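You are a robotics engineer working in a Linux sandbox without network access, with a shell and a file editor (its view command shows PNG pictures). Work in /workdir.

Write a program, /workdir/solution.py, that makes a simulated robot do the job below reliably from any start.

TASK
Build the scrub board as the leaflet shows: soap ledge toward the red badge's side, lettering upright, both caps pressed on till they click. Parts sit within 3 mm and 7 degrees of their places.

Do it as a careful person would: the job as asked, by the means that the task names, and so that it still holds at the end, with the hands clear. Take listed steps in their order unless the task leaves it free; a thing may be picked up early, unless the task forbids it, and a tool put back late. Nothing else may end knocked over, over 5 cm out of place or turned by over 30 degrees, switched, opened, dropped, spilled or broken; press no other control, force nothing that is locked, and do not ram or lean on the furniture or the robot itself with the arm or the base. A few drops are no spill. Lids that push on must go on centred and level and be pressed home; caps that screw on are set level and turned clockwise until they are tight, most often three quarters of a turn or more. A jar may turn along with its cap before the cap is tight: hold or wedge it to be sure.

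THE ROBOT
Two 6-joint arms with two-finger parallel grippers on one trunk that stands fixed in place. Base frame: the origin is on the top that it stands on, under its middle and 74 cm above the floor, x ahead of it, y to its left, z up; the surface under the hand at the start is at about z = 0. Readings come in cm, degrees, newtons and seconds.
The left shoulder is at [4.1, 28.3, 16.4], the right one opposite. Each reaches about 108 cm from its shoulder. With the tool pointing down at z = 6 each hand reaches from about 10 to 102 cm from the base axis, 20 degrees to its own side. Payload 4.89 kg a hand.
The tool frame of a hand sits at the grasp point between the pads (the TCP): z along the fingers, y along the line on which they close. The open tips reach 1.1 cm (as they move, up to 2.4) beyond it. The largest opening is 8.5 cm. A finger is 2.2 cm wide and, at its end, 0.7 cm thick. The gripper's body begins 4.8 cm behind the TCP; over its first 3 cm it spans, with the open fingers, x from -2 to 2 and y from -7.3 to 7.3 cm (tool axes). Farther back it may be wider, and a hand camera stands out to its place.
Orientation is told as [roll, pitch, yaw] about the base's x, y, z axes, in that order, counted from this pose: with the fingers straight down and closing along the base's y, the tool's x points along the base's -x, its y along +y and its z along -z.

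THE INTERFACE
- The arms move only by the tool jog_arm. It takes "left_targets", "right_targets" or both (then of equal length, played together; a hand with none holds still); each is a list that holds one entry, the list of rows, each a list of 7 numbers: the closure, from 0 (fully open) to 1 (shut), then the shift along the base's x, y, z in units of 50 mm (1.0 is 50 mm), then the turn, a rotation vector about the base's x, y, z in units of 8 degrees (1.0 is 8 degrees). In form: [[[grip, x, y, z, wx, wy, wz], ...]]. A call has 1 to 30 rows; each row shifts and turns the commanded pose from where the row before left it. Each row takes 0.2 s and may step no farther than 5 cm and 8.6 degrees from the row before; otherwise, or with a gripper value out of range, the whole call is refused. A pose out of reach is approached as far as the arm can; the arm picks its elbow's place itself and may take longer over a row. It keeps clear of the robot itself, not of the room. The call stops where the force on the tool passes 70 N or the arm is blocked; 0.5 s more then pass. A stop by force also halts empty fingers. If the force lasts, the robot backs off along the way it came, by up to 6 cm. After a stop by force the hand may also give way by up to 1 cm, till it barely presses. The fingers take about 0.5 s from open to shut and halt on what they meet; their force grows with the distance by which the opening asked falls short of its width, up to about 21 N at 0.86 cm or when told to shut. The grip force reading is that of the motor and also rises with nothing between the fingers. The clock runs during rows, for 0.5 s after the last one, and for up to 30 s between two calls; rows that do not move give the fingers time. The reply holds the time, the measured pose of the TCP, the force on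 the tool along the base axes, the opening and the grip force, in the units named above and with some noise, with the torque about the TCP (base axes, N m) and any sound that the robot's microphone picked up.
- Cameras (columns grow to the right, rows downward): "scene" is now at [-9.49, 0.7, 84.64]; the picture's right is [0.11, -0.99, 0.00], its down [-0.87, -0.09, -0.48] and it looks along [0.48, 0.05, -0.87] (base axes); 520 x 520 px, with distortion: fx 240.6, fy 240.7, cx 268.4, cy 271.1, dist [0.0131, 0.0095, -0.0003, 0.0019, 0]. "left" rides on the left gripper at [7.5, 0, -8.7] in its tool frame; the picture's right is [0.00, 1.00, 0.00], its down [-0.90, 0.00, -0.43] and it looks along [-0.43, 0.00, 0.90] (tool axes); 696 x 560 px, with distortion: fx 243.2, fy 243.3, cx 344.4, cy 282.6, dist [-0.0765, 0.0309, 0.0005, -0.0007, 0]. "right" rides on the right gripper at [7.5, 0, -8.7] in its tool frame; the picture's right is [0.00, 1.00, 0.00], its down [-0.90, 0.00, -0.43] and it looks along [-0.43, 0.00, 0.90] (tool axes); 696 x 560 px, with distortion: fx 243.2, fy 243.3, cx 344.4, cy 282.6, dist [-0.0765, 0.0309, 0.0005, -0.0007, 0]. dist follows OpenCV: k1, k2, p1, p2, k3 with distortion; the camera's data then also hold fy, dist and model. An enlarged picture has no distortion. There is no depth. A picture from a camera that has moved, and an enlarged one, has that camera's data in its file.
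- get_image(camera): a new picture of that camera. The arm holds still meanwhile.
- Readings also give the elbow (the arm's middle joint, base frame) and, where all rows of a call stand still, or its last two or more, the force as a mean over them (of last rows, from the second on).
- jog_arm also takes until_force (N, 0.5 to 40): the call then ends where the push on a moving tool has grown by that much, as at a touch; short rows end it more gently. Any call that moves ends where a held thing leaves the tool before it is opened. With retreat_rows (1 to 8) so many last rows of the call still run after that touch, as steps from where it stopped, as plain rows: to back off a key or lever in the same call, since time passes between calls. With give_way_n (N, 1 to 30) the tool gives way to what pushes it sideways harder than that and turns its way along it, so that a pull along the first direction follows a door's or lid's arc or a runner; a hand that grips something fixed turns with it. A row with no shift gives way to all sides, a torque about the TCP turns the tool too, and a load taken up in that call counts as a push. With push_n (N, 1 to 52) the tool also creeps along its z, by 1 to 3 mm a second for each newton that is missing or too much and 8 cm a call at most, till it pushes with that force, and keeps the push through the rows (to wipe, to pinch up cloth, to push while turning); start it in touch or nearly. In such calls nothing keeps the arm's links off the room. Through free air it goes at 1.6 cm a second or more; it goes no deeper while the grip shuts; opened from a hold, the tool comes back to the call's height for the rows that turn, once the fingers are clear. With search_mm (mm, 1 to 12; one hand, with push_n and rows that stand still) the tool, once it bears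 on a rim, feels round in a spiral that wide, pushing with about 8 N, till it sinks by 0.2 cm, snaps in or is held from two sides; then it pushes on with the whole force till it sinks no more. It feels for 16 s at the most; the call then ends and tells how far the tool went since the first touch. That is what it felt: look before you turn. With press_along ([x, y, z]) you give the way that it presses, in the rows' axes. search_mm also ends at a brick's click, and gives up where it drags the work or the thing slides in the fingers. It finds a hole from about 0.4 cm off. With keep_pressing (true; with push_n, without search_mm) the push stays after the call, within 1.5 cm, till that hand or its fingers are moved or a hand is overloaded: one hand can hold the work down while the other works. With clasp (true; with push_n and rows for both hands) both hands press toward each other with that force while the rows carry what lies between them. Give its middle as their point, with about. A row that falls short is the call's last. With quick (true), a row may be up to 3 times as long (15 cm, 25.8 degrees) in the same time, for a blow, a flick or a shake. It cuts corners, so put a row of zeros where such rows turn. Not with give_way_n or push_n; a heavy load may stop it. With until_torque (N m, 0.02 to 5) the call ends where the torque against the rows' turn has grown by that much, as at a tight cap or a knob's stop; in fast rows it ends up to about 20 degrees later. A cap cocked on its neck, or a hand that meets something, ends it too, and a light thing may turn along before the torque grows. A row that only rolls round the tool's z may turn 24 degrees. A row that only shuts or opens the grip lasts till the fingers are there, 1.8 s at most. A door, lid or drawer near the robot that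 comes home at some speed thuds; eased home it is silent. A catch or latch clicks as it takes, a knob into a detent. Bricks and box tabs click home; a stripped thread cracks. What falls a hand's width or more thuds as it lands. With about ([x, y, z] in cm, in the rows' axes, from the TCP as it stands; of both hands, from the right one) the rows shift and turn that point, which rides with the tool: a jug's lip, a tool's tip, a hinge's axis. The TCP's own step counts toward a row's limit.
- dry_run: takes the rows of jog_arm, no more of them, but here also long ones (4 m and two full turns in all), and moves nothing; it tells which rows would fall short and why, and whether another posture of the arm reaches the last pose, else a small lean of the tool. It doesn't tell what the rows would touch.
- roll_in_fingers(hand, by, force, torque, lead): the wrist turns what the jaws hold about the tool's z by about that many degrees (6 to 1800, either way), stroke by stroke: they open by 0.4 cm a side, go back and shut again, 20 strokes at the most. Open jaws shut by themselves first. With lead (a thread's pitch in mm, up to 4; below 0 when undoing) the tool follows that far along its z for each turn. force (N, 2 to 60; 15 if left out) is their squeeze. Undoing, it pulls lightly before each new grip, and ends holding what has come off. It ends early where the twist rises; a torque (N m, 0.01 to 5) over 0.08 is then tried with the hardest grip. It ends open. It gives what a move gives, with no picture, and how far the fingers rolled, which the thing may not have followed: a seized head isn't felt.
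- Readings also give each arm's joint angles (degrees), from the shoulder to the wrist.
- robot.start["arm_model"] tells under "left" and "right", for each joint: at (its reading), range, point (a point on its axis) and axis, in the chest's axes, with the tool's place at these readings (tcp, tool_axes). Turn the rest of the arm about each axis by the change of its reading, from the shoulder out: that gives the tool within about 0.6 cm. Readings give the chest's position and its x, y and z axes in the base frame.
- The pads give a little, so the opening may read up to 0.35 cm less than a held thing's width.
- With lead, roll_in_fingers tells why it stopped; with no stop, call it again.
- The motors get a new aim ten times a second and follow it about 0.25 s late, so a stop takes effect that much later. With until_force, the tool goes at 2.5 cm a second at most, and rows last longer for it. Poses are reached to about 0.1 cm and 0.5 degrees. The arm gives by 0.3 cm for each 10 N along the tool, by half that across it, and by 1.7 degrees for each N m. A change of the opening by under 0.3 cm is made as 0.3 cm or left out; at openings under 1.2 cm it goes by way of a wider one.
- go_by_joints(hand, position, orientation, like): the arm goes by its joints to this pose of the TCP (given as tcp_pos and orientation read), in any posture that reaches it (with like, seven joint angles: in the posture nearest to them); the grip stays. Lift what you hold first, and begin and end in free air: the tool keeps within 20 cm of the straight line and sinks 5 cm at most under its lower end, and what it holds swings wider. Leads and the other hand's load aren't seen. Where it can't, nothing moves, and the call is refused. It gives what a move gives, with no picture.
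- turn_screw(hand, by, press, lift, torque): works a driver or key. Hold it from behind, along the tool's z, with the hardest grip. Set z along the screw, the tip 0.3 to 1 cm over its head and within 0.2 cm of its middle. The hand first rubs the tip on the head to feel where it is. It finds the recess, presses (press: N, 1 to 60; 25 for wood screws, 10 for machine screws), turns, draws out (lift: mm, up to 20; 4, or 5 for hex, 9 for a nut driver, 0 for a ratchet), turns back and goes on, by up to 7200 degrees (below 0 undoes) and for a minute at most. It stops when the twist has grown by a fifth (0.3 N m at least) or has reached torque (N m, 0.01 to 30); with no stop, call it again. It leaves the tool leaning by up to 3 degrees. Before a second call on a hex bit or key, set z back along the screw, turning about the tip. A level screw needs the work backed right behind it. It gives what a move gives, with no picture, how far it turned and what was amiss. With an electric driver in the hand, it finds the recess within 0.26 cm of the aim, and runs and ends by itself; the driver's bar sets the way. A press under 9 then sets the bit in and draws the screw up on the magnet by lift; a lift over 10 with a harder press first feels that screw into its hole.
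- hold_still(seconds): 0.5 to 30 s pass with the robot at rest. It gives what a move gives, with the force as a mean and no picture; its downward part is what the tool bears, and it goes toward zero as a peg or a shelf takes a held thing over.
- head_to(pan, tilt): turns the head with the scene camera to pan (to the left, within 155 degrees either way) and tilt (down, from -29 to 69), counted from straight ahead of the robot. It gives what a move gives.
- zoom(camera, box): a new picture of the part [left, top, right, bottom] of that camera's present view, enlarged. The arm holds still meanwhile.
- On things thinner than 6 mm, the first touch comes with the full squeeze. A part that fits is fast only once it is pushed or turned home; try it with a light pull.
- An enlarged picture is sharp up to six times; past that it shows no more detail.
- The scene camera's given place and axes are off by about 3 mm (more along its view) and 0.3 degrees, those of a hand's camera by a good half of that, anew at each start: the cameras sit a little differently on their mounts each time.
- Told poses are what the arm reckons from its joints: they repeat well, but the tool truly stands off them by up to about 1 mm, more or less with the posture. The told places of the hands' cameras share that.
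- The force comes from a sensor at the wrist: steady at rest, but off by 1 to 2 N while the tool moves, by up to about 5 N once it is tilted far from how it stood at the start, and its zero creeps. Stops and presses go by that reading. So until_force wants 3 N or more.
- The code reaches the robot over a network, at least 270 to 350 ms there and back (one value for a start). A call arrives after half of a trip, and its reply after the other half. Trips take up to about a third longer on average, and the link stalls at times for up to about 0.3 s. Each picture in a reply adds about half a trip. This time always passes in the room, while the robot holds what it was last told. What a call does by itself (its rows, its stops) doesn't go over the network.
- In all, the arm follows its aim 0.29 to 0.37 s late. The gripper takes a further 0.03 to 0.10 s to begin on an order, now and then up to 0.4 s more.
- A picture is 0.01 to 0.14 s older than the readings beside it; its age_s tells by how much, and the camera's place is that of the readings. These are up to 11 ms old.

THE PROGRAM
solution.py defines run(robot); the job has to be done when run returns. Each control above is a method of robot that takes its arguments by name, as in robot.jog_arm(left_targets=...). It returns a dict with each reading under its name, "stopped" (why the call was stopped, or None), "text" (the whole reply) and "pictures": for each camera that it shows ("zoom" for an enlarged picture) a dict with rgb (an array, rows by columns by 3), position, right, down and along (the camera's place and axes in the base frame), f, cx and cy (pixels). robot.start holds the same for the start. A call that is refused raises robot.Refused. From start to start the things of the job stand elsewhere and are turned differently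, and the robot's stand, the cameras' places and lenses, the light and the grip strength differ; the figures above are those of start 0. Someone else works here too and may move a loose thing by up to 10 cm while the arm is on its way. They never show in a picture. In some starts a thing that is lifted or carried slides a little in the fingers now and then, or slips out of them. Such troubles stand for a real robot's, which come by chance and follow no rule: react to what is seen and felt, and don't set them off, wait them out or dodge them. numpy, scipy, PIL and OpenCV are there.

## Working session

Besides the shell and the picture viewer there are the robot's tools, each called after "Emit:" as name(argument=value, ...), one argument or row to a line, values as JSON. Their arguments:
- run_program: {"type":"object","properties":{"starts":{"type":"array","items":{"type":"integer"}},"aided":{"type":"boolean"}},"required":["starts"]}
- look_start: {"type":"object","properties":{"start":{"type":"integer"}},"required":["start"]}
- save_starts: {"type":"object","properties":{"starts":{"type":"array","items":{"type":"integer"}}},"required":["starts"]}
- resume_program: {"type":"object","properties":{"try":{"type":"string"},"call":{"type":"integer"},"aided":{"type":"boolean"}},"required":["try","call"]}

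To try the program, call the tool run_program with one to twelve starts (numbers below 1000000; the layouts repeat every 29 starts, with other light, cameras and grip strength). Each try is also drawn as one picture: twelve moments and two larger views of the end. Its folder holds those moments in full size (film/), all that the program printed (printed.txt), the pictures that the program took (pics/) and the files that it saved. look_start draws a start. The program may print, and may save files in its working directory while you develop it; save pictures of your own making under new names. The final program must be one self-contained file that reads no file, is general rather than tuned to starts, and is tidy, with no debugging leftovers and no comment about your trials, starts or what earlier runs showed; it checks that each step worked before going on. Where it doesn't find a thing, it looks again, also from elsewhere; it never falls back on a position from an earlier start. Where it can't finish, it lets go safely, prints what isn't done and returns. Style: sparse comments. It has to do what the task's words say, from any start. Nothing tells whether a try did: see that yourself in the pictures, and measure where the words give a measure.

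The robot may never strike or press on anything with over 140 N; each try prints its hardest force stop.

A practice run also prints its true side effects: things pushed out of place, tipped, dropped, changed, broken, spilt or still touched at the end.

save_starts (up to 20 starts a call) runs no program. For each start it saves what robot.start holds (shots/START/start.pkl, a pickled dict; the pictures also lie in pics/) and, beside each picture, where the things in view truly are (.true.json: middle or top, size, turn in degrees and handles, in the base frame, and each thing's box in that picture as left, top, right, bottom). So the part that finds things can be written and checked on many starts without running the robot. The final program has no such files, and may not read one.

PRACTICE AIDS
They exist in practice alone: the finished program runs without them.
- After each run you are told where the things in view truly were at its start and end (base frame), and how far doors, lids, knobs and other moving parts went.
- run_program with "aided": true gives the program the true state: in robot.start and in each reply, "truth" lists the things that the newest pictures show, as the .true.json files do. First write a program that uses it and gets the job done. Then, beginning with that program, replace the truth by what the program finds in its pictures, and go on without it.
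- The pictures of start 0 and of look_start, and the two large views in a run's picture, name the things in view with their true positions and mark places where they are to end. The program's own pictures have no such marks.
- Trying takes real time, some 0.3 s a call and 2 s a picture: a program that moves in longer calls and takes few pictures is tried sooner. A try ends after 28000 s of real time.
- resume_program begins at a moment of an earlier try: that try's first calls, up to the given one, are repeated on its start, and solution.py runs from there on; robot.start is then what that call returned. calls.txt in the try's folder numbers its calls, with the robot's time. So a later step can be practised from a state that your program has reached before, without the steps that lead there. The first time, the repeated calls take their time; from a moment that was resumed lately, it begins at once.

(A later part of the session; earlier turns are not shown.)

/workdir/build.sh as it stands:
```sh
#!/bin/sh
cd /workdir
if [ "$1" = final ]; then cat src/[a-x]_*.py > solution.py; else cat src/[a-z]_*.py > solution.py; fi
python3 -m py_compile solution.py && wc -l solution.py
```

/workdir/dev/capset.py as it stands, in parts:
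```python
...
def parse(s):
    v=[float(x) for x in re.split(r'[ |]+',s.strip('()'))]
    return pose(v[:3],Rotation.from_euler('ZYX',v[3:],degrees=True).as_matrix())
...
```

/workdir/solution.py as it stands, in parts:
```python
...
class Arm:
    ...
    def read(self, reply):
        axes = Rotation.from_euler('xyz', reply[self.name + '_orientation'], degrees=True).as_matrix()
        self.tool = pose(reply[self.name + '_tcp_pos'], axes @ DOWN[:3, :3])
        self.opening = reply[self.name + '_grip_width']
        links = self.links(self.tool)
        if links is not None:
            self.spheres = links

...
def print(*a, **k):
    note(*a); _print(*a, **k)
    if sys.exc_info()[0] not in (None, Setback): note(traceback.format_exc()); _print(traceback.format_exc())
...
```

```bash
cd /workdir; cat src/e_room.py
```

```text
# ---------------------------------------------------------------- planning

Grasp = collections.namedtuple('Grasp', 'T width cost skew firm', defaults=(0, True))
Pick = collections.namedtuple('Pick', 'arm grasp opening cost drag', defaults=(None,))
BACK_OFF = shift(z=-6)
SKIM = shift(z=1.2)
PITCHES = (0, 10, -10, 20, -20, 30, -30, 42, -42)
CLEARANCES = ((0, 0.7, 2.0), (3, 0.25, 1.3), (8, 0.05, 0.9))  # cost, margin round the hand, play in the fingers
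ENTRY_GAP = 0.7
LONGEST_SLIDE = 9.6
SELF_MARGIN = 4.3
TABLE = Thing('table', pose(), Shape(envelope=[box(-60, 140, -140, 140, -20, 0)]))
MAST = [box(-14, 8.2, -3, 3, 6.5, 12.5), box(-20, 3, -3, 3, 0, 25), box(-20, -1, -3, 3, 25, 70),
        *(box(-x, x, -y, y, 0, 10) for x, y in ((5.6, 3.2), (4.6, 4.6), (3.2, 5.6)))]
WALLS = [box(-0.2, 60, -99, 99, 0, 99), box(-130, 60, -140, -77, 0, 99), box(-130, 60, 80, 140, 0, 99)]
SHELF, LAUNDRY = box(-32.3, 60, -99, 99, 66.5, 99), box(-59, 60, 50, 99, 0, 16)


def fixtures(x, y):
    """What to keep off: the robot's mast, and the furniture, given the back wall's x and the parts board's y."""
    return Thing('fixtures', pose(), Shape(envelope=[*MAST, *(b + (x, y, 0) for b in (*WALLS, SHELF, LAUNDRY))]))


def sphere_gap(a, b):
    return (np.linalg.norm(a[:, None, :3] - b[:, :3], axis=2) - a[:, None, 3] - b[:, 3]).min()


def lean(T):
    return angle(T[:3, 2], -Z)


def cap_grasps():
    """Grasps by the sides and by the ends. The skewed ones are for dragging a cap that lies against something."""
    skews = (0, 15, -15, 30, -30)
    for yaw, pitch in itertools.product(range(0, 360, 15), range(-180, 180, 15)):
        tilt = math.radians(min(abs(pitch), 180 - abs(pitch), 45))
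        depth = min(0.55, (0.9 - 1.1 * math.sin(tilt)) / math.cos(tilt))
        for lift, aside, skew in itertools.product((0, 0.5) if depth > 0.2 else (0,), (0, 0.55, -0.55),
                                                   (0,) if yaw % 180 else skews):
            T = turn(Z, yaw) @ turn(Y, pitch) @ DOWN @ shift(aside, 0, depth - lift - tip_reach(2.2))
            yield Grasp(T, 2.2, abs(pitch) / 10 + 4 * lift + 6 * abs(aside) + abs(skew), skew, not skew)
    for yaw, flip, depth, skew in itertools.product(range(0, 360, 15), (90, -90), (0.5, 0.05), skews):
        T = turn(Z, yaw) @ turn(X, flip) @ shift(z=depth - tip_reach(2.1))
        yield Grasp(T, 2.1, 14 - depth + abs(skew), skew, not skew)


def bar_grasps(kind):
    for roll, yaw in itertools.product((0, 90, 180, -90), (0, 180)):
        side = turn(X, roll) @ turn(Z, yaw)
        corners = apply(inv(side), Thing(kind, pose()).corners)
        (end, y0, z0), (_, y1, z1) = corners.min(0), corners.max(0)
        offsets = (2.3, 3, 1.6, 0, -2.3, -3, 4.5, -4.5) if roll % 180 == 0 else (-3, 3, -4.5, 4.5, 0)
        lifts = (1.5, 2.6) if z1 - z0 > 3 else (0.45, 1.1, 1.47) if z1 - z0 > 1.95 else (0.32, 0.7, 0.85)
        for (rank, offset), (high, lift), pitch, skew in itertools.product(
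                enumerate((*offsets, end + 2, -end - 2, end + 1.1, -end - 1.1)), enumerate(lifts), PITCHES, (0, 12, -12)):
            lift += np.sin(np.radians(np.abs([pitch, skew]))) @ (1.1, (y0 - y1) / 2)
            tips = shift(offset, (y0 + y1) / 2, z0 + lift)
            T = side @ tips @ turn(Y, pitch) @ DOWN @ shift(z=-tip_reach(y1 - y0))
            if high < 2 or abs(pitch) < 15:
                yield Grasp(T, y1 - y0, rank / 2 + 2.5 * high + abs(pitch) / 7 + abs(skew) / 3, skew, abs(offset) < 4 and high < 2)


@functools.cache
def grasps_of(kind):
    """The ways to hold a part, as tool poses in the part's frame, the handiest first.
    Only a firm grasp, near the middle, keeps the part from swinging down."""
    return sorted(cap_grasps() if kind == 'cap' else bar_grasps(kind), key=lambda g: g.cost)


def handy_grasps(part):
    """The best few of the firm grasps from above; a cap's lean toward its top."""
    reach = 49 if part.kind == 'cap' else 33
    grasps = [g for g in grasps_of(part.kind) if g.firm and not g.skew and lean(part.T @ g.T) < reach
              and abs((part.T @ g.T)[2, 1]) < 0.3]
    return [g for g in grasps[:24] if part.kind != 'cap' or g.cost < grasps[0].cost + 1]


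def grasp_pose(part, grasp):
    """Where the tool closes. With a skew, the pads roll the part into line."""
    return part.T @ turn(X, grasp.skew) @ grasp.T


def same_looks(kind):
    """The turns that leave a part as it was."""
    if kind == 'cap':
        return [turn(Z, a) for a in range(0, 360, 30)]
    return [pose(), turn(Z, 180), turn(X, 180), turn(Y, 180)][:{'ledge': 1, 'panel': 2}.get(kind, 4)]


def entry_height(kind, seat):
    """How far above its seat a part is just clear of the frame."""
    top = DOWEL_TOP if kind in ('rail', 'cap') else POST_TOP
    return top + ENTRY_GAP - seat[2] - SHAPES[kind].bounds[0, 2]


class Room:
    """What is known of the things on the table, and the free ways between them."""

    def __init__(self, start):
        self.arms = [Arm(name, start) for name in ('left', 'right')]
        self.fixtures = fixtures(69, 3)
        self.board = self.frame = self.leaflet = self.bare = None
        self.loose = []

    def other(self, arm):
        return self.arms[arm is self.arms[0]]

    def things(self, but=None):
        return [t for t in (self.frame, self.leaflet, *self.loose) if t and t is not but]

    def hand(self, T, opening):
        return Thing('hand', T, hand_shape(round(opening, 1)))

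    def view(self, arm, T, picture=None, rival=None):
        other, links = self.other(arm), arm.links(T)
        blockers = [Thing('hand', T, Shape(envelope=hand_boxes(arm.opening)[:-1])),
                    self.hand(*(rival or (other.tool, other.opening))), self.fixtures]
        spheres = np.vstack([(arm.spheres if links is None else links)[:WRIST.start],
                             other.links(rival[0]) if rival else other.spheres])
        told = T @ arm.mount if picture is None else camera_pose(picture)
        return View(picture or arm.picture, told, arm, T, blockers, spheres)

    def is_free(self, arm, T, opening, margin=0.8, but=None, load=None, rival=None, load_margin=-0.2):
        """Whether the arm fits at this pose. The other arm is at the rival's pose and opening, or where it is now."""
        other, links = self.other(arm), arm.links(T)
        rival_links = other.spheres if rival is None else other.links(rival[0])
        if links is None or rival_links is None:
            return False
        if min(sphere_gap(links[WRIST], links[UPPER_ARM]), sphere_gap(links[MOVING], rival_links)) < SELF_MARGIN:
            return False
        hand, spheres = self.hand(T, opening), np.vstack([rival_links, links[UPPER_ARM]])
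        if not hand.is_clear_of(spheres[:, :3], spheres[:, 3] + SELF_MARGIN - 0.4):
            return False
        points, centres, radii = apply(T, hand.shape.skin), links[MOVING, :3], links[MOVING, 3]
        if not all(t.is_clear_of(points, 0.08) and t.is_clear_of(centres, radii + 1) for t in (TABLE, self.board) if t):
            return False
        things = [*self.things(but), self.fixtures, self.hand(*(rival or (other.tool, other.opening)))]
        if not all(t.is_clear_of(points, margin) and t.is_clear_of(centres, radii + margin + 0.5) for t in things):
            return False
        load = load and load.at(T @ load.T)
        return not load or (load.is_clear_of(spheres[:, :3], spheres[:, 3] - 1.5)
                            and all(t.is_clear_of(apply(load.T, load.shape.skin), load_margin) for t in things))

    def climb(self, arm, T, opening, **checks):
        """A free straight way from this pose to the height of travel."""
        for direction in (Z, -T[:3, 2], *(Z + 0.4 * d for d in (X, Y, -Y, -X)), Z + 0.7 * X):
            top = shift(*direction * (TRAVEL_Z - T[2, 3]) / max(direction[2], 0.3)) @ T
            path = straight(T, top, 2.5)
            if all(self.is_free(arm, P, opening, **checks) for P in path):
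                return path
        return None

    def way(self, arm, goal, opening, but=None):
        """A free way for the arm and its load to the goal: straight if it is near, else over the things."""
        start, checks = arm.aim, dict(margin=0.25, but=but, load=arm.held)
        path = straight(start, goal, 2.5)
        if len(path) < 7 and all(self.is_free(arm, P, opening, **checks) for P in path):
            return path
        up = self.climb(arm, start, opening, **checks) or straight(start, at_height(start, max(start[2, 3] * bool(arm.held), TRAVEL_Z)), 2.5)
        down = self.climb(arm, goal, opening, **checks)
        if down is None:
            return None
        levels = [upright_tool(*T[:3, 3], heading(T @ DOWN)) for T in (up[-1], down[-1])]
        wide = [shift(y=12 * arm.side) @ T for T in (up[-1], down[-1])]
        detours = [[], levels, [arm.home], [upright_tool(45, 15 * arm.side, TRAVEL_Z)], wide[:1], wide[1:], wide]
        for room, stops in itertools.product((1.8, -0.2) if arm.held else (0,), detours):
            stops = [up[-1], *stops, down[-1]]
            legs = [arm.route(A, B) for A, B in zip(stops, stops[1:])]
            if None not in legs and all(self.is_free(arm, P, opening, load_margin=room, **checks) for leg in legs for P in leg):
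                return (up if distance(start, up[-1]) > 0.3 else []) + sum(legs, []) + down[-2::-1] + [goal]
        return None

    def parked(self, arm):
        return self.other(arm).home, FULL_OPENING

    def viewpoint(self, arms, points, eye, reach, but=None, yaw=None, rivals=None):
        """The arm and tool pose with the best sight of the points from within reach of this eye.
        The other arm is parked, or else moves between the rivals' poses."""
        options, steps = [], range(-reach, reach + 1, 6)
        for arm, a, step in itertools.product(arms, range(0, 360, 45), grid(steps, steps, [0])):
            T = upright_tool(0, 0, TRAVEL_Z, a + (yaw or 0))
            T[:2, 3] += (eye + step - (T @ arm.mount)[:3, 3])[:2]
            if arm.links(T) is not None:
                turning = abs(arm.twist(T) - (arm.twist(arm.aim) or 0)) if yaw is None else 8 * min(a, 360 - a)
                options.append((0.012 * np.linalg.norm(step) + turning / 1200 + 0.15 * (arm is not arms[0]), arm, T))
        best = (-9, None, None)
        for cost, arm, T in sorted(options, key=lambda o: o[0]):
            others = rivals or [self.parked(arm)]
            if 1 - cost > best[0] and all(self.is_free(arm, T, FULL_OPENING, rival=rival) for rival in others):
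                sight = self.view(arm, T, rival=others[0]).sees(points, self.things(but)).mean()
                if sight - cost > best[0] and (not rivals or self.way(arm, T, arm.opening)):
                    best = sight - cost, arm, T
        return best[1:]

    def lookout(self, holder, T, seat):
        """Where the other hand sees a part that the holder has over its seat, and stays out of the holder's way."""
        arm, load = self.other(holder), holder.held.at(T @ holder.held.T)
        points = np.vstack([load.corners, apply(self.frame.T, grid([-9, 9], [-1.3, 1.3], [21, 24]))])
        eye = load.place + 28 * unit((arm.base - load.place) * (1, 1, 0))
        depth = min(entry_height(load.kind, seat), 12)
        rivals = [(shift(*step) @ T, holder.opening) for step in (0 * Z, -depth * Z, 2 * unit(eye - load.place))]
        return self.viewpoint([arm], points, eye, 12, self.frame, rivals=[r for r in rivals if holder.links(r[0]) is not None])[1]

    def seating(self, arm, kind, grip, width, seat, margin=0.15):
        """The part's pose in the frame when seated with this grip, and how far above it the hand has to let go."""
        def is_free(T, height):
            P = shift(*self.frame.T[:3, 2] * height) @ T
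            return self.is_free(arm, P, width + 1.6, margin, rival=self.parked(arm))

        options, top = [], entry_height(kind, seat) + 1
        slide = min(LONGEST_SLIDE, top - 3.5) if kind in ('zinc', 'wood') else 0
        for look in same_looks(kind):
            T = self.frame.T @ shift(*seat) @ look @ grip
            if lean(T) < 44 and arm.links(T) is not None:
                options.append((abs(arm.twist(T)), shift(*seat) @ look, T))
        for _, seated, T in sorted(options, key=lambda o: o[0]):
            if all(is_free(T, height) for height in np.arange(slide, top + 1, 1.0)):
                return seated, min(itertools.takewhile(lambda h: is_free(T, h), np.linspace(slide, 0, 33)))
        return None

    def way_in(self, arm, seated):
        """Dips one end of a slanted part in its groove, shifts it home and levels it, so that the other end fits."""
        flush = shift(z=entry_height(arm.held.kind, seated[:3, 3]) - ENTRY_GAP) @ seated @ inv(arm.held.T)
        for end in np.array([-1, 1]) * (1 if flush[0, 3] > 0 else -1):
            corner = shift(8 * end, 0, POST_TOP)
            stops = [self.frame.T @ shift(out * end, 0, -depth) @ corner @ turn(Y, slant * end) @ inv(corner) @ flush
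                     for out, depth, slant in ((-0.25, -ENTRY_GAP, 5), (-0.25, 0.7, 5), (0.08, 0.7, 5), (0.12, 0.9, 0), (0, 1.2, 0))]
            if all(self.is_free(arm, T, arm.opening, 0.1) for T in stops):
                break
        return stops

    def reaches(self, arm, part, grasp, opening, margin):
        T, checks = grasp_pose(part, grasp), dict(margin=margin, but=part, rival=self.parked(arm))
        return (all(self.is_free(arm, P, opening, **checks) for P in (T, *straight(T, T @ BACK_OFF, 2)))
                and self.climb(arm, T @ BACK_OFF, opening, **checks) is not None)

    def lifts(self, pick, part):
        return self.climb(pick.arm, grasp_pose(part, pick.grasp), pick.grasp.width, margin=0.05, but=part,
                          load=part.at(inv(pick.grasp.T)), rival=self.parked(pick.arm)) is not None

    def picks(self, part, grasps, clearances=CLEARANCES, wanted=lambda grasp: True):
        """Those of the grasps that an arm can reach: the roomy ones first, then the tight ones."""
        options = []
        for arm, grasp in itertools.product(self.arms, grasps):
            T = grasp_pose(part, grasp)
            level = 0.15 if part.kind == 'cap' else abs((part.T @ grasp.T)[2, 1]) if grasp.skew else 0.6
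            if lean(T) < 49 and abs(T[2, 1]) < level and arm.wrist(T[:3, 3], T[:3, 2]):
                options.append((grasp.cost + abs(arm.twist(T)) / 200 + 0.6 * (arm.side * part.place[1] < 0), arm, grasp))
        options.sort(key=lambda o: o[0])
        for (extra, margin, play), (cost, arm, grasp) in itertools.product(clearances, options):
            if wanted(grasp) and self.reaches(arm, part, grasp, grasp.width + play, margin):
                yield Pick(arm, grasp, grasp.width + play, cost + extra)

    def is_handy(self, part, grasps):
        return any(self.lifts(pick, part) for pick in self.picks(part, grasps, CLEARANCES[:1]))

    def plan_pick(self, part, seat=None):
        """How to pick a part up: if there is one, with a grasp by which it can go straight to its seat."""
        def suits(grasp):
            return seat and min(lean(look @ grasp.T) for look in same_looks(part.kind)[:4]) < 36

        detour = None
        for pick in self.picks(part, [g for g in grasps_of(part.kind) if g.firm], wanted=lambda g: not detour or suits(g)):
            if self.lifts(pick, part):
                if not seat or suits(pick.grasp) and self.seating(pick.arm, part.kind, pick.grasp.T, pick.grasp.width, seat, 0.35):
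                    return pick
                detour = detour or pick._replace(cost=pick.cost + 30)
        return detour

    def plan_drag(self, part):
        """How to drag a part, just off the ground, to a place where it can be picked up."""
        picks = list(itertools.islice(self.picks(part, grasps_of(part.kind)), 12))
        moves = sorted(grid(range(-12, 13, 3), range(-12, 13, 3), (0, 25, -25, 50, -50)), key=lambda m: math.hypot(*m / (1, 1, 6)))
        roll = max((0, 90, 180, -90), key=lambda roll: (part.T @ turn(X, -roll))[2, 2])
        rest = copy.copy(self)
        rest.loose = [t for t in self.loose if t is not part]
        for x, y, yaw in moves[1:] if picks else ():
            drag = shift(x, y) @ shift(*part.place) @ turn(Z, yaw) @ shift(*-part.place)
            moved = part.at(drag @ part.T)
            if not all(t.is_clear_of(apply(moved.T, part.shape.skin), 2.5) for t in (*rest.things(), self.fixtures)):
                continue
            pick = next((p for p in picks if self.drags(p, part, drag)), None)
            if part.kind != 'cap':
                moved.T = flat(*moved.T[:3, 3], heading(moved.T)) @ turn(X, roll)
            moved.T = shift(z=BOARD_TOP + 0.1 - moved.corners[:, 2].min()) @ moved.T
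            if pick and rest.is_handy(moved, handy_grasps(moved)):
                return pick._replace(drag=drag)
        return None

    def drags(self, pick, part, drag):
        T = SKIM @ grasp_pose(part, pick.grasp)
        overlap = min(t.gap(apply(part.T, part.shape.skin)).min() for t in (*self.things(part), self.fixtures))
        checks = dict(margin=0.05, but=part, rival=self.parked(pick.arm), load=part.at(inv(T) @ shift(z=0.2) @ part.T),
                      load_margin=min(overlap, 0) - 0.2)
        return (self.is_free(pick.arm, drag @ T, pick.grasp.width + 1.6, **checks)
                and all(self.is_free(pick.arm, P, pick.grasp.width, **checks) for P in straight(T, drag @ T, 1.0, 5.0)))

    def plan_handover(self, giver, seat):
        """Where the giver holds out its part, and the grasp with which the other hand takes it at right angles."""
        taker, held = self.other(giver), giver.held
        grip = inv(held.T)
        grasps = [g for g in grasps_of(held.kind) if not g.skew and abs(g.T[0, 2]) < 0.01 and abs(angle(g.T[:3, 2], grip[:3, 2]) - 90) < 25
                  and 5 < abs(g.T[0, 3] - grip[0, 3]) < 8]
        direct = [g for g in grasps if self.seating(taker, held.kind, g.T, g.width, seat, 0.35)]
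        places = sorted(grid(range(22, 50, 5), range(-24, 25, 6), (14, 22, 30, 36)), key=lambda p: p[2] + abs(p[1]) / 4)
        for grasp, place, yaw in itertools.product((direct or grasps)[:4], places, (0, 25, -25)):
            both = pose(axes=axes_from(grip[:3, 2] + grasp.T[:3, 2], grip[:3, 2] - grasp.T[:3, 2]))
            P = flat(*place, yaw - 90 * giver.side) @ turn(X, 180) @ inv(both)
            given, taken, opening = P @ grip, P @ grasp.T, grasp.width + 2
            if (all(self.is_free(giver, T, giver.opening + 1.6, 0.5, rival=(taken, grasp.width)) for T in (given, given @ BACK_OFF))
                    and all(self.is_free(taker, T, opening, 0.5, rival=(given, giver.opening)) for T in (taken, taken @ BACK_OFF))
                    and self.is_free(giver, given, giver.opening, 2, load=held, rival=self.parked(giver))
                    and self.climb(giver, given @ BACK_OFF, giver.opening + 1.6, rival=(taken, grasp.width), margin=0.3)
                    and self.climb(taker, taken @ BACK_OFF, opening, rival=(given, giver.opening), margin=0.3)
                    and self.way(giver, given, giver.opening)):
                return given, grasp
        return None

    def plan_set_down(self, arm):
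        """The tool pose that sets the held part on a free spot from which it can be picked up well.
        A cap is set down more upright than it was."""
        held, grip = arm.held, inv(arm.held.T)
        if held.kind == 'cap':
            pitch = angle(grip[:3, 2], -Z)
            tilt = max(pitch - 45, 0) if pitch < 68 else max(pitch - 45, 90) if pitch < 155 else 180
            rest = turn(grip[:3, 1] * np.sign(np.cross(grip[:3, 2], -Z) @ grip[:3, 1] + 1e-9), tilt)
        else:
            rest = min((turn(X, roll) for roll in (0, 90, 180, -90)), key=lambda R: lean(R @ grip))
        low = min(apply(rest, held.shape.edges[:, :3])[:, 2].min(),
                  apply(rest @ grip, self.hand(grip, arm.opening).shape.skin)[:, 2].min() + 0.1)
        things, handy = [*self.things(), self.fixtures], handy_grasps(held.at(rest))
        spots = grid(np.arange(14, 62, 3), np.arange(-38, 46, 3), [0])
        spots[:, 2] = floor_height(self.board, spots) - low
        remote = np.linalg.norm(spots - (36, 24 * arm.side, 0), axis=1) + 12 * (floor_height(self.board, spots) == 0)
        gaps = np.min([t.gap(spots) for t in things], 0)
        for room, k, yaw in itertools.product((9, 5, 2.5), np.argsort(remote), (0, 90, 180, 270, 45, 135, 225, 315)):
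            if gaps[k] > room:
                part = held.at(flat(*spots[k], heading(self.board.T) + yaw) @ rest)
                T, skin = part.T @ grip, apply(part.T, held.shape.skin)
                if (self.is_bare(part) and all(t.is_clear_of(skin, room) for t in things)
                        and self.is_free(arm, shift(z=0.3) @ T, arm.opening + 1.6)
                        and self.is_handy(part, handy) and self.way(arm, shift(z=2) @ T, arm.opening)):
                    return T
        return None

    def is_bare(self, part):
        """Whether the part would stand wholly on the flat of the board, or wholly on table that was seen to be empty."""
        ground = apply(part.T, part.shape.skin) * (1, 1, 0)
        ground = np.vstack([ground + step for step in grid([-1, 1], [-1, 1], [0])])
        heights = floor_height(self.board, ground)
        if heights.any():
            return heights.all() and self.board.is_clear_of(ground + 1.5 * Z, 0.3)
        cells = np.rint((ground - MAP[0, 0])[:, :2] / CELL).astype(int)
        return self.bare[tuple(np.clip(cells, 0, np.array(self.bare.shape) - 1).T)].all()
```

```bash
cd /workdir; sed -n 1,280p src/f_job.py
```

```text
# ---------------------------------------------------------------- the robot

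class Setback(Exception):
    """Something went other than planned; a new look round may put it right."""


TROUBLES = Setback, ArithmeticError, LookupError, ValueError


class Worker(Room):
    """Moves the arms and takes the pictures."""

    def __init__(self, robot):
        super().__init__(robot.start)
        self.robot, self.stopped, self.heard = robot, None, ''

    def call(self, control, **arguments):
        try:
            reply = getattr(self.robot, control)(**arguments)
        except self.robot.Refused as refusal:
            for arm in self.arms:
                arm.aim = arm.tool
            raise Setback(f'the robot refused: {refusal}') from refusal
        for arm in self.arms:
            if arm.name + '_tcp_pos' in reply:
                arm.read(reply)
        self.stopped, self.heard = reply['stopped'], self.heard + str(reply.get('heard', ''))
        for arm in self.arms:
            if arm.held and arm.opening < arm.width - 0.6:
                kind, arm.held, arm.aim = arm.held.kind, None, arm.tool
                raise Setback(f'the {kind} slipped out')
        return reply

    def follow(self, arm, path, **options):
        """Tells whether the hand got to the end of the path."""
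        for first in range(0, len(path), 30):
            rows = []
            for T in path[first:first + 30]:
                rows.append([float(v) for v in (arm.closure, *(T - arm.aim)[:3, 3] / 5, *rotvec(arm.aim, T) / 8)])
                arm.aim = T
            self.call('jog_arm', **{arm.name + '_targets': [rows]}, **options)
            if self.stopped or distance(arm.tool, arm.aim) > 1.5 or 'push_n' in options:
                arm.aim = arm.tool
                return False
        return True

    def move(self, arm, *stops, step=2.0, **options):
        legs = [straight(A, B, step, min(8.0, 8 * step)) for A, B in zip((arm.aim, *stops), stops)]
        return self.follow(arm, sum(legs, []), **options)

    def set_opening(self, arm, opening):
        arm.closure = float(np.clip(1 - opening / FULL_OPENING, 0, 1))
        self.follow(arm, [arm.aim] * 3)

    def go(self, arm, goal, opening=None, but=None):
        """Moves by a free way, with the other arm out of it. An empty hand takes the opening at the top."""
        path = self.way(arm, goal, max(opening or 0, arm.opening), but)
        if path is None and opening is not None and opening < arm.opening - 0.3:
            self.set_opening(arm, opening)
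            path = self.way(arm, goal, opening, but)
        if path is None:
            raise Setback(f'no free way for the {arm.name} arm')
        if opening is not None:
            arm.closure = 1 - opening / FULL_OPENING
        if not self.follow(arm, path):
            raise Setback(f'the {arm.name} arm was stopped: {self.stopped}')
        arm.aim = between(arm.aim, arm.tool, 0.5)

    def rise(self, arm, but=None):
        if arm.aim[2, 3] < TRAVEL_Z - 1:
            path = self.climb(arm, arm.aim, arm.opening, margin=0.0, but=but, load=arm.held)
            self.follow(arm, path or straight(arm.aim, at_height(arm.aim, TRAVEL_Z), 2.5))

    def park(self, arm, alone=False):
        """Takes the arm home; the other one first if that is in its way."""
        if distance(arm.aim, arm.home) > 2:
            if not alone and not self.way(arm, arm.home, arm.opening):
                self.park(self.other(arm), True)
            self.go(arm, arm.home)

    def look(self, arm, points=None):
        """A new view of the hand's camera, enlarged round the points if there are any."""
        if points is not None:
            wide = self.view(arm, arm.tool)
            size, pixels = np.array(wide.rgb.shape[1::-1]), wide.project(points)
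            pixels = np.clip(pixels, 0, size)
            half = size * np.clip((np.ptp(pixels, axis=0) / size).max() * 0.55 + 0.02, 1 / 12, 0.5)
            middle = np.clip((pixels.min(0) + pixels.max(0)) / 2, half, size - half)
            if half[0] < 0.4 * size[0]:
                reply = self.call('zoom', camera=arm.name, box=[int(v) for v in (*middle - half, *middle + half)])
                return self.view(arm, arm.tool, reply['pictures']['zoom'])
        picture = self.call('get_image', camera=arm.name)['pictures'][arm.name]
        return self.view(arm, arm.tool, picture)

    def look_from(self, eye, thing, points, arms=None, yaw=None):
        arms = arms or sorted(self.arms, key=lambda arm: -arm.side * thing.place[1])
        arm, T = self.viewpoint(arms, points, eye, 6, thing, yaw)
        if arm is None:
            arm, T = self.viewpoint(arms, points, eye, 24, thing, yaw)
        if arm:
            self.park(self.other(arm))
        if arm and not self.way(arm, T, arm.opening):
            arm, T = self.viewpoint([arm], points, eye, 24, thing, yaw, [self.parked(arm)])
        if arm is None:
            raise Setback(f'no place from which to see the {thing.kind}')
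        self.go(arm, T)
        return self.look(arm, np.vstack([points + step for step in grid([-1, 1], [-1, 1], [0])]))


# ---------------------------------------------------------------- the job

# Where the hands look round from: x, y toward the arm's own side, yaw.
SURVEYS = [[(47, 30, 0), (47, 8, 0), (24, 8, 0), (28, 26, 0)],
           [(30, 34, 70), (52, 22, -90), (38, 0, 90), (20, 14, -60)],
           [(56, 14, 0), (36, 16, 45), (18, 18, 0), (36, 40, -45)]]
MOST_SETBACKS = 20


class Builder(Worker):
    def __init__(self, robot):
        super().__init__(robot)
        self.done = self.surveys = 0
        self.blanks, self.offered = [], False

    def survey(self):
        """Looks round with both hands, each time from other places, and finds all that is not yet built in."""
        views = []
        for arm in self.arms:
            self.park(self.other(arm))
            for x, y, yaw in SURVEYS[0] + (SURVEYS[1 + self.surveys % 2] if self.surveys else []):
                T = upright_tool(x, y * arm.side, TRAVEL_Z, yaw * arm.side)
                if self.way(arm, T, FULL_OPENING):
                    self.go(arm, T, FULL_OPENING)
                    views.append(self.look(arm))
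            if arm.grey is None:
                arm.grey = table_colour([v for v in views if v.arm is arm])
        self.surveys += 1
        self.locate_fixed_things(views)
        self.locate_parts(views)
        while self.offered and self.done < len(STEPS) and self.lacks(STEPS[self.done][0]):
            if not self.confirm_step(self.arms):
                break

    def lacks(self, kind):
        """Whether fewer loose parts of this kind are known than are still needed."""
        return sum(t.kind == kind for t in self.loose) < sum(k == kind for k, _ in STEPS[self.done:])

    def locate_fixed_things(self, views):
        board = self.board or find_board(views)
        if board is None or board.score < 0.3:
            raise Setback('the parts board is not in sight')
        self.board, self.fixtures = board, fixtures(find_wall(views, board), board.place[1])
        frame = self.frame and fit(self.frame, (0.3, 0.3, 0.05, 0.3, 0.3, 1.5), views)
        if frame and frame.score > SURE:
            self.frame = frame
        else:
            self.frame = None
            self.study_frame(find_frame(frame_shape(self.done), views, board), views)
        leaflet = find_leaflet(views, board)
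        if leaflet and leaflet.score > 0.5:
            self.leaflet = leaflet

    def study_frame(self, frame, views):
        """Looks at the frame from both sides, which tells the badge's side and trues up the cameras."""
        if frame is None or frame.score < 0.4:
            raise Setback('the frame is not in sight')
        close = [self.look_from(frame.place + 8 * side * frame.T[:3, 1], frame, frame.corners, [arm], heading(frame.T) + yaw)
                 for arm in self.arms[::-1] for side, yaw in ((1, 0), (-1, 180))]
        adjust([frame, self.board], [(0.2, 0.2, 0.1, 0.5, 0.5, 0.5), (0.2, 0.2, 0.01, 0.01, 0.01, 0.5)],
               views + close, arms=self.arms)
        for T in sorted((frame.T, frame.T @ turn(Z, 180)), key=lambda T: -T[0, 1]) if frame.score > 0.5 else ():
            badge = apply(T, grid(np.linspace(-2.7, 2.7, 19), [-1.26], [2.1, 2.4, 2.7]))
            view = self.look_from(frame.place - 19 * T[:3, 1], frame, badge)
            if colour_share('cap', badge, [view], [frame]) > 0.3:
                self.frame = frame.at(T)
                return
        raise Setback('the badge is not in sight')

    def locate_parts(self, views):
        """Finds the loose parts. The doubtful ones get a closer look where too few of a kind are sure,
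        and so does the panel while a zinc slat could pass for it."""
        def candidates(kind):
            if kind == 'cap':
                return find_caps(views, fixed, charts) + caps_on(self.frame, views)
            return find_bars(kind, wanted[kind], views, self.board, self.things(), charts, self.blanks)

        self.loose, doubtful = [], []
        fixed, wanted = self.things(), collections.Counter(kind for kind, _ in STEPS[self.done:])
        charts = functools.cache(lambda height: Chart(views, floor_height(self.board, MAP) + height, fixed))
        self.bare = cv2.erode(cv2.blur(charts(1.1).evidence('table'), (3, 3)), np.ones((9, 9))) > 0.6
        for kind in filter(wanted.get, ('cap', 'ledge', 'wood', 'rail', 'panel', 'zinc')):
            found = candidates(kind)
            while kind == 'panel' and wanted['zinc'] and found and found[0].score > SURE and self.rules_out(found[0]):
                found = candidates(kind)
            self.loose += [t for t in found[:wanted[kind]] if t.score > SURE and self.lacks(kind)]
            doubtful += found
        looks = collections.Counter()
        for part in sorted(doubtful, key=lambda t: -t.score):
            if self.lacks(part.kind) and looks[part.kind] < wanted[part.kind] + 2 and self.has_room_for(part):
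                looks[part.kind] += 1
                self.rules_out(part)

    def rules_out(self, part):
        """Whether a close look shows that the part is not there. One that is there gets noted."""
        with contextlib.suppress(Setback):
            return self.inspect(part)[0] is None
        return False

    def has_room_for(self, part, apart=0.5):
        """Whether such a part could lie there: out of the fixed things, and not in another part's place."""
        points = body_points(part)
        return (all(t.gap(points).mean() > apart for t in self.loose)
                and all(t.gap(points).min() > least for t, least in ((self.fixtures, -1.5), (self.leaflet, 0.1)) if t)
                and all(np.linalg.norm((points - arm.base)[:, :2], axis=1).min() > 7 for arm in self.arms))

    def inspect(self, part):
        """Looks closely at a part from several sides. Gives its new fit, or None if it is not there, and the views."""
        bearings = (0, 120, 240) if part.kind == 'cap' else (90, 270)
        others, swing = self.things(part), heading(part.T) + (0, 0, 30, -30)[self.surveys % 4]
        views = [self.look_from(part.place + apply(turn(Z, swing + a), 13 * X), part, part.corners) for a in bearings]
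        if part.kind == 'cap':
            seen = fit_cap(part.place, views, self.board, others)
        else:
            rolls = [roll for *_, some in LIES[part.kind] for roll in some]
            seen = fit_bar(part.kind, *part.place[:2], heading(part.T), rolls, views, self.board, others, True)
        self.loose = [t for t in self.loose if t is not part]
        up = lettering_up(seen, views, others) if part.kind == 'panel' else 1
        if seen.score < (0.35 if part.kind == 'cap' else 0.47) or abs(up) < 0.1 or not self.has_room_for(seen, 0.0):
            self.blanks.append(part)
            return None, views
        seen.T = seen.T if up > 0 else seen.T @ turn(Y, 180)
        self.loose.append(seen)
        return seen, views

    def take(self, arm, part, grasp, opening, views=()):
        """Closes the hand on a part, after a last look from close by."""
        self.go(arm, grasp_pose(part, grasp) @ BACK_OFF, opening, part)
        view, others = self.look(arm), self.things(part)
        if fit(part, (0.2, 0.2, 0.2, 2, 2, 2), [view], others).score < 0.42:
            raise Setback(f'the {part.kind} is no longer where it was')
        goal = grasp_pose(fit(part, (0.15, 0.15, 0.1, 2, 1, 1), [*views, view], others), grasp)
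        self.move(arm, goal @ shift(z=-3.5), step=1.0)
        if not self.move(arm, goal, step=0.4, until_force=5):
            self.follow(arm, [arm.aim @ shift(z=-0.25)])
        if distance(arm.tool, goal) < 0.7:
            self.set_opening(arm, 0)
        if distance(arm.tool, goal) > 0.7 or not -0.5 < arm.opening - grasp.width < 0.3:
            self.set_opening(arm, opening)
            self.move(arm, arm.aim @ BACK_OFF, step=1.5)
            raise Setback(f'the grip on the {part.kind} failed')
        arm.held, arm.width = part.at(inv(grasp.T)), grasp.width
        self.loose = [t for t in self.loose if t is not part]

    def check_hold(self, arm, views):
        """Measures how the part sits in the hand."""
        measure, least = (fit_held_cap, 0.46) if arm.held.kind == 'cap' else (fit_held_bar, 0.4)
        seen = measure(arm.load(), arm.tool, views, self.things())
        if seen.score < least:
            raise Setback(f'the {seen.kind} is not seen well in the hand')
        arm.held = seen.at(inv(arm.tool) @ seen.T)

    def release(self, arm):
        self.set_opening(arm, arm.width + 1.6)
        part, arm.held, arm.source = arm.load(), None, None
        return part

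    def set_down(self, arm):
        self.park(self.other(arm))
        goal = self.plan_set_down(arm)
        goal = arm.source if goal is None else goal
        if goal is None:
            raise Setback(f'no free spot for the {arm.held.kind}')
        self.go(arm, shift(z=2) @ goal)
        return self.lay_down(arm, goal[2, 3] - 0.1)

    def lay_down(self, arm, lowest):
        self.move(arm, at_height(arm.aim, lowest), step=0.25, until_force=3)
        part = self.release(arm)
```

```bash
cd /workdir; sed -n 281,540p src/f_job.py; cat src/z_dev.py
```

```text
        self.loose.append(part)
        self.move(arm, arm.aim @ shift(z=-4), step=1.0)
        self.rise(arm, part)
        return part

    def hand_over(self, giver, seat):
        taker = self.other(giver)
        self.park(taker)
        plan = self.plan_handover(giver, seat)
        if plan is None:
            return None
        self.go(giver, plan[0])
        view = self.look(giver)
        self.check_hold(giver, [view])
        self.take(taker, giver.load(), plan[1], plan[1].width + 2, [view])
        self.release(giver)
        self.move(giver, giver.aim @ BACK_OFF, step=1.0)
        self.park(giver)
        return taker

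    def pick(self, part, seat=None):
        """Picks the part up, if need be after dragging it out. Gives the arm that holds it, or None if there is no way."""
        for _ in range(3):
            seen, views = self.inspect(part)
            if seen is None:
                raise Setback(f'the {part.kind} is not where it was')
            plan = self.plan_pick(seen, seat) or self.plan_drag(seen)
            if plan is None:
                break
            arm = plan.arm
            self.park(self.other(arm))
            self.take(arm, seen, plan.grasp, plan.opening, views)
            arm.source = arm.aim
            if plan.drag is None:
                self.rise(arm)
                self.check_hold(arm, [self.look(arm)])
                return arm
            self.move(arm, SKIM @ arm.source, step=0.4)
            self.move(arm, SKIM @ plan.drag @ arm.source, step=0.5, until_force=8)
            part = self.lay_down(arm, arm.source[2, 3] - BOARD_TOP)
        return None

    def put_aside(self, part):
        arm = self.pick(part)
        return arm and self.set_down(arm)

    def fetch(self, kind, seat):
        """Picks up the handiest part of this kind; parts that lie in its way are put aside."""
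        for _ in range(4):
            parts = [t for t in self.loose if t.kind == kind]
            if len(parts) > 1 and kind != 'cap':
                parts.sort(key=lambda t: getattr(self.plan_pick(t, seat), 'cost', 99) - 5 * t.score)
            arm = next(filter(None, (self.pick(t, seat) for t in parts)), None)
            if arm or not parts:
                return arm
            gaps = {t: min(p.gap(apply(t.T, t.shape.skin)).min() for p in parts) for t in self.loose if t.kind != kind}
            if not any(self.put_aside(t) for t in sorted(gaps, key=gaps.get) if gaps[t] < 7):
                break
        return None

    def regrip(self, arm, seat):
        on_its_side = arm.held.kind != 'cap' and all(lean(look @ inv(arm.held.T)) > 50 for look in same_looks(arm.held.kind))
        return on_its_side and self.hand_over(arm, seat) or self.pick(self.set_down(arm), seat)

    def side_views(self, holder):
        """What the other hand sees of the frame's top, shifted so that the frame lies where the holder sees it."""
        view = self.look(self.other(holder), apply(self.frame.T, grid([-11, 11], [-2, 2], [17, 29])))
        seen = fit(self.frame, (0.15, 0.15, 0.1, 0.1, 0.1, 0.2), [view], [holder.load()])
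        view.told = self.frame.T @ inv(seen.T) @ view.told
        view.correct()
        return [view] if seen.score > 0.4 else []

    def track_frame(self, arm, view, first=None):
        """Measures the frame in this view, and in the first one too; since then it must not have moved."""
        doubt = np.array([0.25, 0.25, 0.04, 0.3, 0.1, 1.0])
        near, far = (fit(self.frame, doubt * share, [view], [arm.load()]) for share in (0.3, 1))
        frame = far if far.score > near.score + 0.04 else near
        if frame.score < 0.45 or first and np.abs(frame.corners - self.frame.corners).max() > 0.35:
            raise Setback('the frame is no longer where it was')
        view.blockers.append(arm.load())
        self.frame = fit(frame, doubt / 2, [first, view] if first else [view])
        view.blockers.pop()

    def over_seat(self, arm, seated, height, aside=0.0):
        return self.frame.T @ shift(0, aside, height) @ seated @ inv(arm.held.T)

    def plan_seating(self, arm, seat):
        return self.seating(arm, arm.held.kind, inv(arm.held.T), arm.width, seat)

    def hover(self, arm, seat, entry):
        """Holds the part level beside the frame's top and measures both. Gives the view."""
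        view = None
        for _ in range(3):
            plan, before = self.plan_seating(arm, seat), arm.held
            if plan is None:
                break
            beside = self.over_seat(arm, plan[0], entry, math.copysign(5, (inv(self.frame.T) @ arm.aim)[1, 3]))
            self.go(arm, at_height(beside, max(TRAVEL_Z, beside[2, 3])))
            view = self.look(arm)
            self.track_frame(arm, view)
            self.check_hold(arm, [view])
            view.blockers.append(arm.load())
            if np.linalg.norm(rotvec(before.T, arm.held.T)) < 6:
                break
        return view

    def insert(self, arm, seat):
        """Lines the held part up with the frame, lowers it as far as the hand can go, and lets it go.
        Tells whether that worked."""
        entry, up = entry_height(arm.held.kind, seat), self.frame.T[:3, 2]
        for _ in range(3):
            self.park(self.other(arm))
            first = self.hover(arm, seat, entry)
            plan = self.plan_seating(arm, seat)
            if plan is None:
                break
            self.offered = True
            self.go(arm, self.over_seat(arm, plan[0], entry + 0.3))
            post = self.lookout(arm, arm.aim, seat)
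            if post is not None:
                self.go(self.other(arm), post)
            view = self.look(arm)
            self.track_frame(arm, view, first)
            self.check_hold(arm, [view, *self.side_views(arm)])
            plan = self.plan_seating(arm, seat)
            if plan is None:
                break
            top = self.over_seat(arm, plan[0], entry + 1.5)
            if self.lower(arm, *plan, entry):
                self.release(arm)
            self.move(arm, shift(*up * ((top - arm.aim)[:3, 3] @ up)) @ arm.aim)
            if arm.held is None:
                return True
        return False

    def lower(self, arm, seated, lowest, entry):
        """Tells whether the part went in. It is checked once its ends should be in the frame."""
        def descend(*stops, step=0.25, force=4):
            self.move(arm, *stops, step=step, until_force=force)
            return (inv(self.frame.T @ shift(*seated[:3, 3])) @ arm.load().T)[2, 3]

        inside, kind = entry - ENTRY_GAP - 1.2, arm.held.kind
        if kind == 'cap':
            return descend(self.over_seat(arm, seated, entry), self.over_seat(arm, seated, 0), step=0.2) < entry - ENTRY_GAP - 0.25
        stops = [self.over_seat(arm, seated, h) for h in (entry, inside)] if kind == 'rail' else self.way_in(arm, seated)
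        if descend(*stops, force=5 if kind == 'rail' else 9) > inside + 0.3:
            return False
        self.check_hold(arm, [self.look(arm), *self.side_views(arm)])
        if np.abs(apply(inv(self.frame.T), arm.load().corners)[:, 2].reshape(2, 4).min(1)
                  - (seated[2, 3] + inside + SHAPES[kind].bounds[0, 2])).max() > 0.7:
            return False
        goal = self.over_seat(arm, seated, lowest or -0.1)
        return any(descend(goal, step=0.5, force=force) < lowest + 0.4 for force in (4, 7))

    def press_cap(self, seat, arms):
        """Presses the cap with the shut fingertips; tells whether it clicked."""
        above = self.frame.T @ shift(*seat) @ shift(z=1.05 + tip_reach(0) + 1.5)
        options = [(arm, above @ turn(Z, yaw) @ DOWN) for arm in arms for yaw in range(0, 360, 30)]
        options = [(arm, T) for arm, T in options if self.is_free(arm, T, 0, rival=self.parked(arm))]
        if not options:
            return False
        arm, T = min(options, key=lambda o: distance(o[0].aim, o[1]) + abs(o[0].twist(o[1]) - o[0].twist(o[0].aim)) / 30)
        self.park(self.other(arm))
        self.go(arm, T @ shift(z=-2), 0)
        self.set_opening(arm, 0)
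        self.move(arm, T, step=1)
        self.move(arm, T @ shift(z=1.8), step=0.2, until_force=4)
        for force in (16, 26, 36):
            if not self.clicked():
                self.follow(arm, [arm.aim] * 8, push_n=force)
        self.move(arm, arm.aim @ shift(z=-4), step=1)
        return self.clicked()

    def clicked(self):
        return 'snap' in self.heard or 'click' in self.heard

    def is_seated(self, arms):
        """Looks from the side, and in doubt from the other side too, whether the part of this step is in its seat."""
        kind, seat = STEPS[self.done]
        part = Thing(kind, self.frame.T @ shift(*seat))
        points = np.vstack([part.corners, apply(part.T, 3 * np.vstack([np.eye(3), -np.eye(3)]))])
        near = -1 if kind == 'ledge' else np.sign(-self.frame.T[0, 1])
        for side in (near, -near):
            view = self.look_from(part.place + 14 * side * self.frame.T[:3, 1], self.frame, points, arms)
            frame = fit(Thing('frame', self.frame.T, frame_shape(self.done + 1)), (0.08, 0.1, 0.05, 0.2, 0.1, 0.4), [view])
            if shows_seated(view, self.frame if kind == 'cap' else self.frame.at(frame.T), kind, seat):
                return True
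        return False

    def clear_the_way(self):
        """Moves aside those parts that the frame would shut in after the next step."""
        now, later = self.frame, Thing('frame', self.frame.T, frame_shape(self.done + 1))
        for part in [t for t in self.loose if now.gap(t.corners).min() < 8]:
            self.frame = later
            blocked = self.plan_pick(part) is None
            self.frame = now
            if blocked and self.plan_pick(part):
                self.put_aside(part)

    def do_step(self):
        kind, seat = STEPS[self.done]
        self.clear_the_way()
        arm, self.heard = self.fetch(kind, seat), ''
        for tries in range(7):
            if arm is None or tries == 6:
                raise Setback(f'the {kind} does not go in' if arm else f'no {kind} can be picked up')
            if self.insert(arm, seat):
                break
            arm = self.regrip(arm, seat)
        if not self.confirm_step([arm]):
            raise Setback(f'the {kind} is not in its seat')
        self.offered = False

    def confirm_step(self, arms):
        """Goes on to the next step if the part of this one is in its seat. A cap is pressed home first."""
        kind, seat = STEPS[self.done]
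        if not self.is_seated(arms):
            return False
        if kind == 'cap' and not (self.clicked() or self.press_cap(seat, arms)):
            raise Setback('the cap did not click')
        self.done, self.heard = self.done + 1, ''
        self.frame = Thing('frame', self.frame.T, frame_shape(self.done))
        return True

    def let_go(self):
        for arm in self.arms:
            self.rise(arm)
        for arm in self.arms:
            if arm.held:
                self.set_down(arm)

    def build(self):
        setbacks, lost = 0, True
        while self.done < len(STEPS) and setbacks < MOST_SETBACKS:
            try:
                if lost:
                    self.let_go()
                    self.survey()
                    lost = False
                else:
                    self.do_step()
            except TROUBLES as setback:
                print(f'Step {self.done + 1}: {setback}.')
                setbacks, lost = setbacks + 1, True

    def finish(self):
        self.let_go()
        for arm in self.arms:
            self.park(arm)


def run(robot):
    builder = Builder(robot)
    builder.build()
    try:
        builder.finish()
    except TROUBLES as setback:
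        print(f'At the end: {setback}.')
    missing = [kind for kind, _ in STEPS[builder.done:]]
    print('Not done: ' + ', '.join(missing) if missing else 'The scrub board is built.')


# DEV
import pickle, sys, time, traceback
MOST_SETBACKS = 10
LOG = []
LINES = []
_print = print
def note(*a):
    LINES.append(' '.join(map(str, a)))
    if not KEEP: open('log.txt', 'a').write(LINES[-1] + '\n')
def print(*a, **k):
    note(*a); _print(*a, **k)
    if sys.exc_info()[0] not in (None, Setback): note(traceback.format_exc()); _print(traceback.format_exc())
def show(T): return '(%.2f %.2f %.2f|%.1f %.1f %.1f)' % (*T[:3, 3], *Rotation.from_matrix(T[:3, :3]).as_euler('ZYX', degrees=True))
def brief(v):
    if isinstance(v, Thing): return '%s %.2f %s' % (v.kind, v.score, show(v.T))
    if isinstance(v, Pick): return brief(tuple(v))
    if isinstance(v, Arm): return v.name
    if isinstance(v, Grasp): return 'G[%s w%.1f c%.1f]' % (show(v.T), v.width, v.cost)
    if isinstance(v, View): return 'view%d' % getattr(v, 'n', -1)
    if isinstance(v, np.ndarray): return show(v) if v.shape == (4, 4) else str(v.round(2)) if v.size < 7 else '..'
    if isinstance(v, (tuple, list)): return '[' + ', '.join(map(brief, v)) + ']'
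    if isinstance(v, float): return '%.2f' % v
    return str(v)
def traced(cls, name, after=None):
    f = getattr(cls, name)
    def g(self, *a, **k):
        r = f(self, *a, **k)
        note('  #%d %s %s -> %s %s' % (len(LOG), name, brief(a), brief(r), after(self, *a) if after else ''))
        return r
    setattr(cls, name, g)
for n in ('inspect', 'plan_drag', 'put_aside', 'plan_handover', 'plan_set_down', 'lower', 'lookout', 'press_cap', 'hand_over'):
    traced(Builder, n)
_fit = fit
FITS = []
def fit(*a, **k):
    t = _fit(*a, **k); FITS.append(t); del FITS[:-4]; return t
_ss = shows_seated
def shows_seated(view, frame, kind, seat):
    r = _ss(view, frame, kind, seat)
    note('  #%d seated? %s %s %s -> %s' % (len(LOG), kind, brief(view), brief(FITS[-1]), r))
    return r
traced(Builder, 'take', lambda s, arm, *a: 'open %.2f last %.2f' % (arm.opening, FITS[-2].score))
HELD = []
def keeps(f):
    def g(*a):
        HELD[:] = [f(*a)]; return HELD[0]
    return g
fit_held_cap, fit_held_bar = keeps(fit_held_cap), keeps(fit_held_bar)
_ch = Builder.check_hold
def check_hold(self, arm, views):
    _ch(self, arm, views); arm.held.score = HELD[-1].score
    if views: note('  #%d hold %s %s F %s' % (len(LOG), brief(views), brief(arm.held), brief(self.frame)[6:]))
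Builder.check_hold = check_hold
traced(Builder, 'study_frame', lambda s, *a: brief(s.frame) + brief([a.camera_fix for a in s.arms]))
traced(Builder, 'survey', lambda s: '\n      ' + '\n      '.join(brief(t) for t in [s.board] + s.things()))
VIEWS = []
KEEP = False
import warnings; warnings.filterwarnings('ignore', 'Gimbal')
_look = Builder.look
def look(self, *a):
    v = _look(self, *a); v.n = len(VIEWS); VIEWS.append(v if KEEP else None); return v
Builder.look = look
class Recorder:
    def __init__(self, robot): self.robot, self.start, self.Refused = robot, robot.start, robot.Refused; self.keep('start', {}, robot.start)
    def keep(self, name, k, r):
        LOG.append((name, k, dict(r, pictures={c: {a: b for a, b in p.items() if a != 'rgb'} for c, p in r.get('pictures', {}).items()})))
    def __getattr__(self, name):
        def f(**k):
            r = getattr(self.robot, name)(**k); self.keep(name, k, r)
            notes = [l for l in r['text'].split('\n') if l.startswith(('heard', 'note')) or 'reach' in l or 'would meet' in l]
            if r['stopped'] or notes:
                h = 'left' if 'left_targets' in k else 'right'
                note('  #%d t=%.0f %s | %s | z %.2f F %s' % (len(LOG) - 1, r['time_s'], (r['stopped'] or '').replace('the force on the tool changed by as much as was asked','force').split(';')[0], notes, r[h + '_tcp_pos'][2], r[h + '_contact_force']))
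            return r
        return f
_run = run
def run(robot):
    t0 = time.process_time()
    try: _run(Recorder(robot))
    except Exception as e:
        if type(e).__name__ == 'EndOfTape': raise
        print(traceback.format_exc())
    finally:
        pickle.dump(LOG, open('log.pkl', 'wb'))
        import resource
        print('cpu %.0f' % (time.process_time() - t0), 'MB', resource.getrusage(0).ru_maxrss >> 10)
```

```bash
cd /workdir; ./build.sh final; python3 -m pyflakes solution.py 2>&1 | head; awk 'length>125{print FILENAME":"NR": "length}' solution.py; python3 - <<'E'
import ast,re,collections
s=open('solution.py').read()
t=ast.parse(s)
names=[]
for n in ast.walk(t):
    if isinstance(n,(ast.FunctionDef,ast.ClassDef)): names.append(n.name)
for n in t.body:
    if isinstance(n,ast.Assign):
        for x in ast.walk(n):
            if isinstance(x,ast.Name) and isinstance(x.ctx,ast.Store): names.append(x.id)
for n in names:
    if len(re.findall(r'\b'+n+r'\b',s))<2: print('unused',n)
for a in set(re.findall(r'self\.(\w+)',s)):
    if len(re.findall(r'\.'+a+r'\b',s))<2 and 'def '+a not in s: print('attr',a)
E
grep -n "#" solution.py | grep -v -- "-----"
```

```text
1819 solution.py
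python3.13: No module named pyflakes
solution.py:388: 129
solution.py:985: 131
solution.py:1084: 141
solution.py:1094: 128
solution.py:1127: 130
solution.py:1152: 133
solution.py:1190: 131
solution.py:1198: 131
solution.py:1227: 139
solution.py:1235: 132
solution.py:1236: 130
solution.py:1703: 131
unused run
361:# The leaflet's steps, with each part's seat in the frame. The badge is on the frame's -y side.
745:# For each way that a long part can lie: its width and half height on the chart, and its rolls about its length.
933:CLEARANCES = ((0, 0.7, 2.0), (3, 0.25, 1.3), (8, 0.05, 0.9))  # cost, margin round the hand, play in the fingers
1393:# Where the hands look round from: x, y toward the arm's own side, yaw.
```

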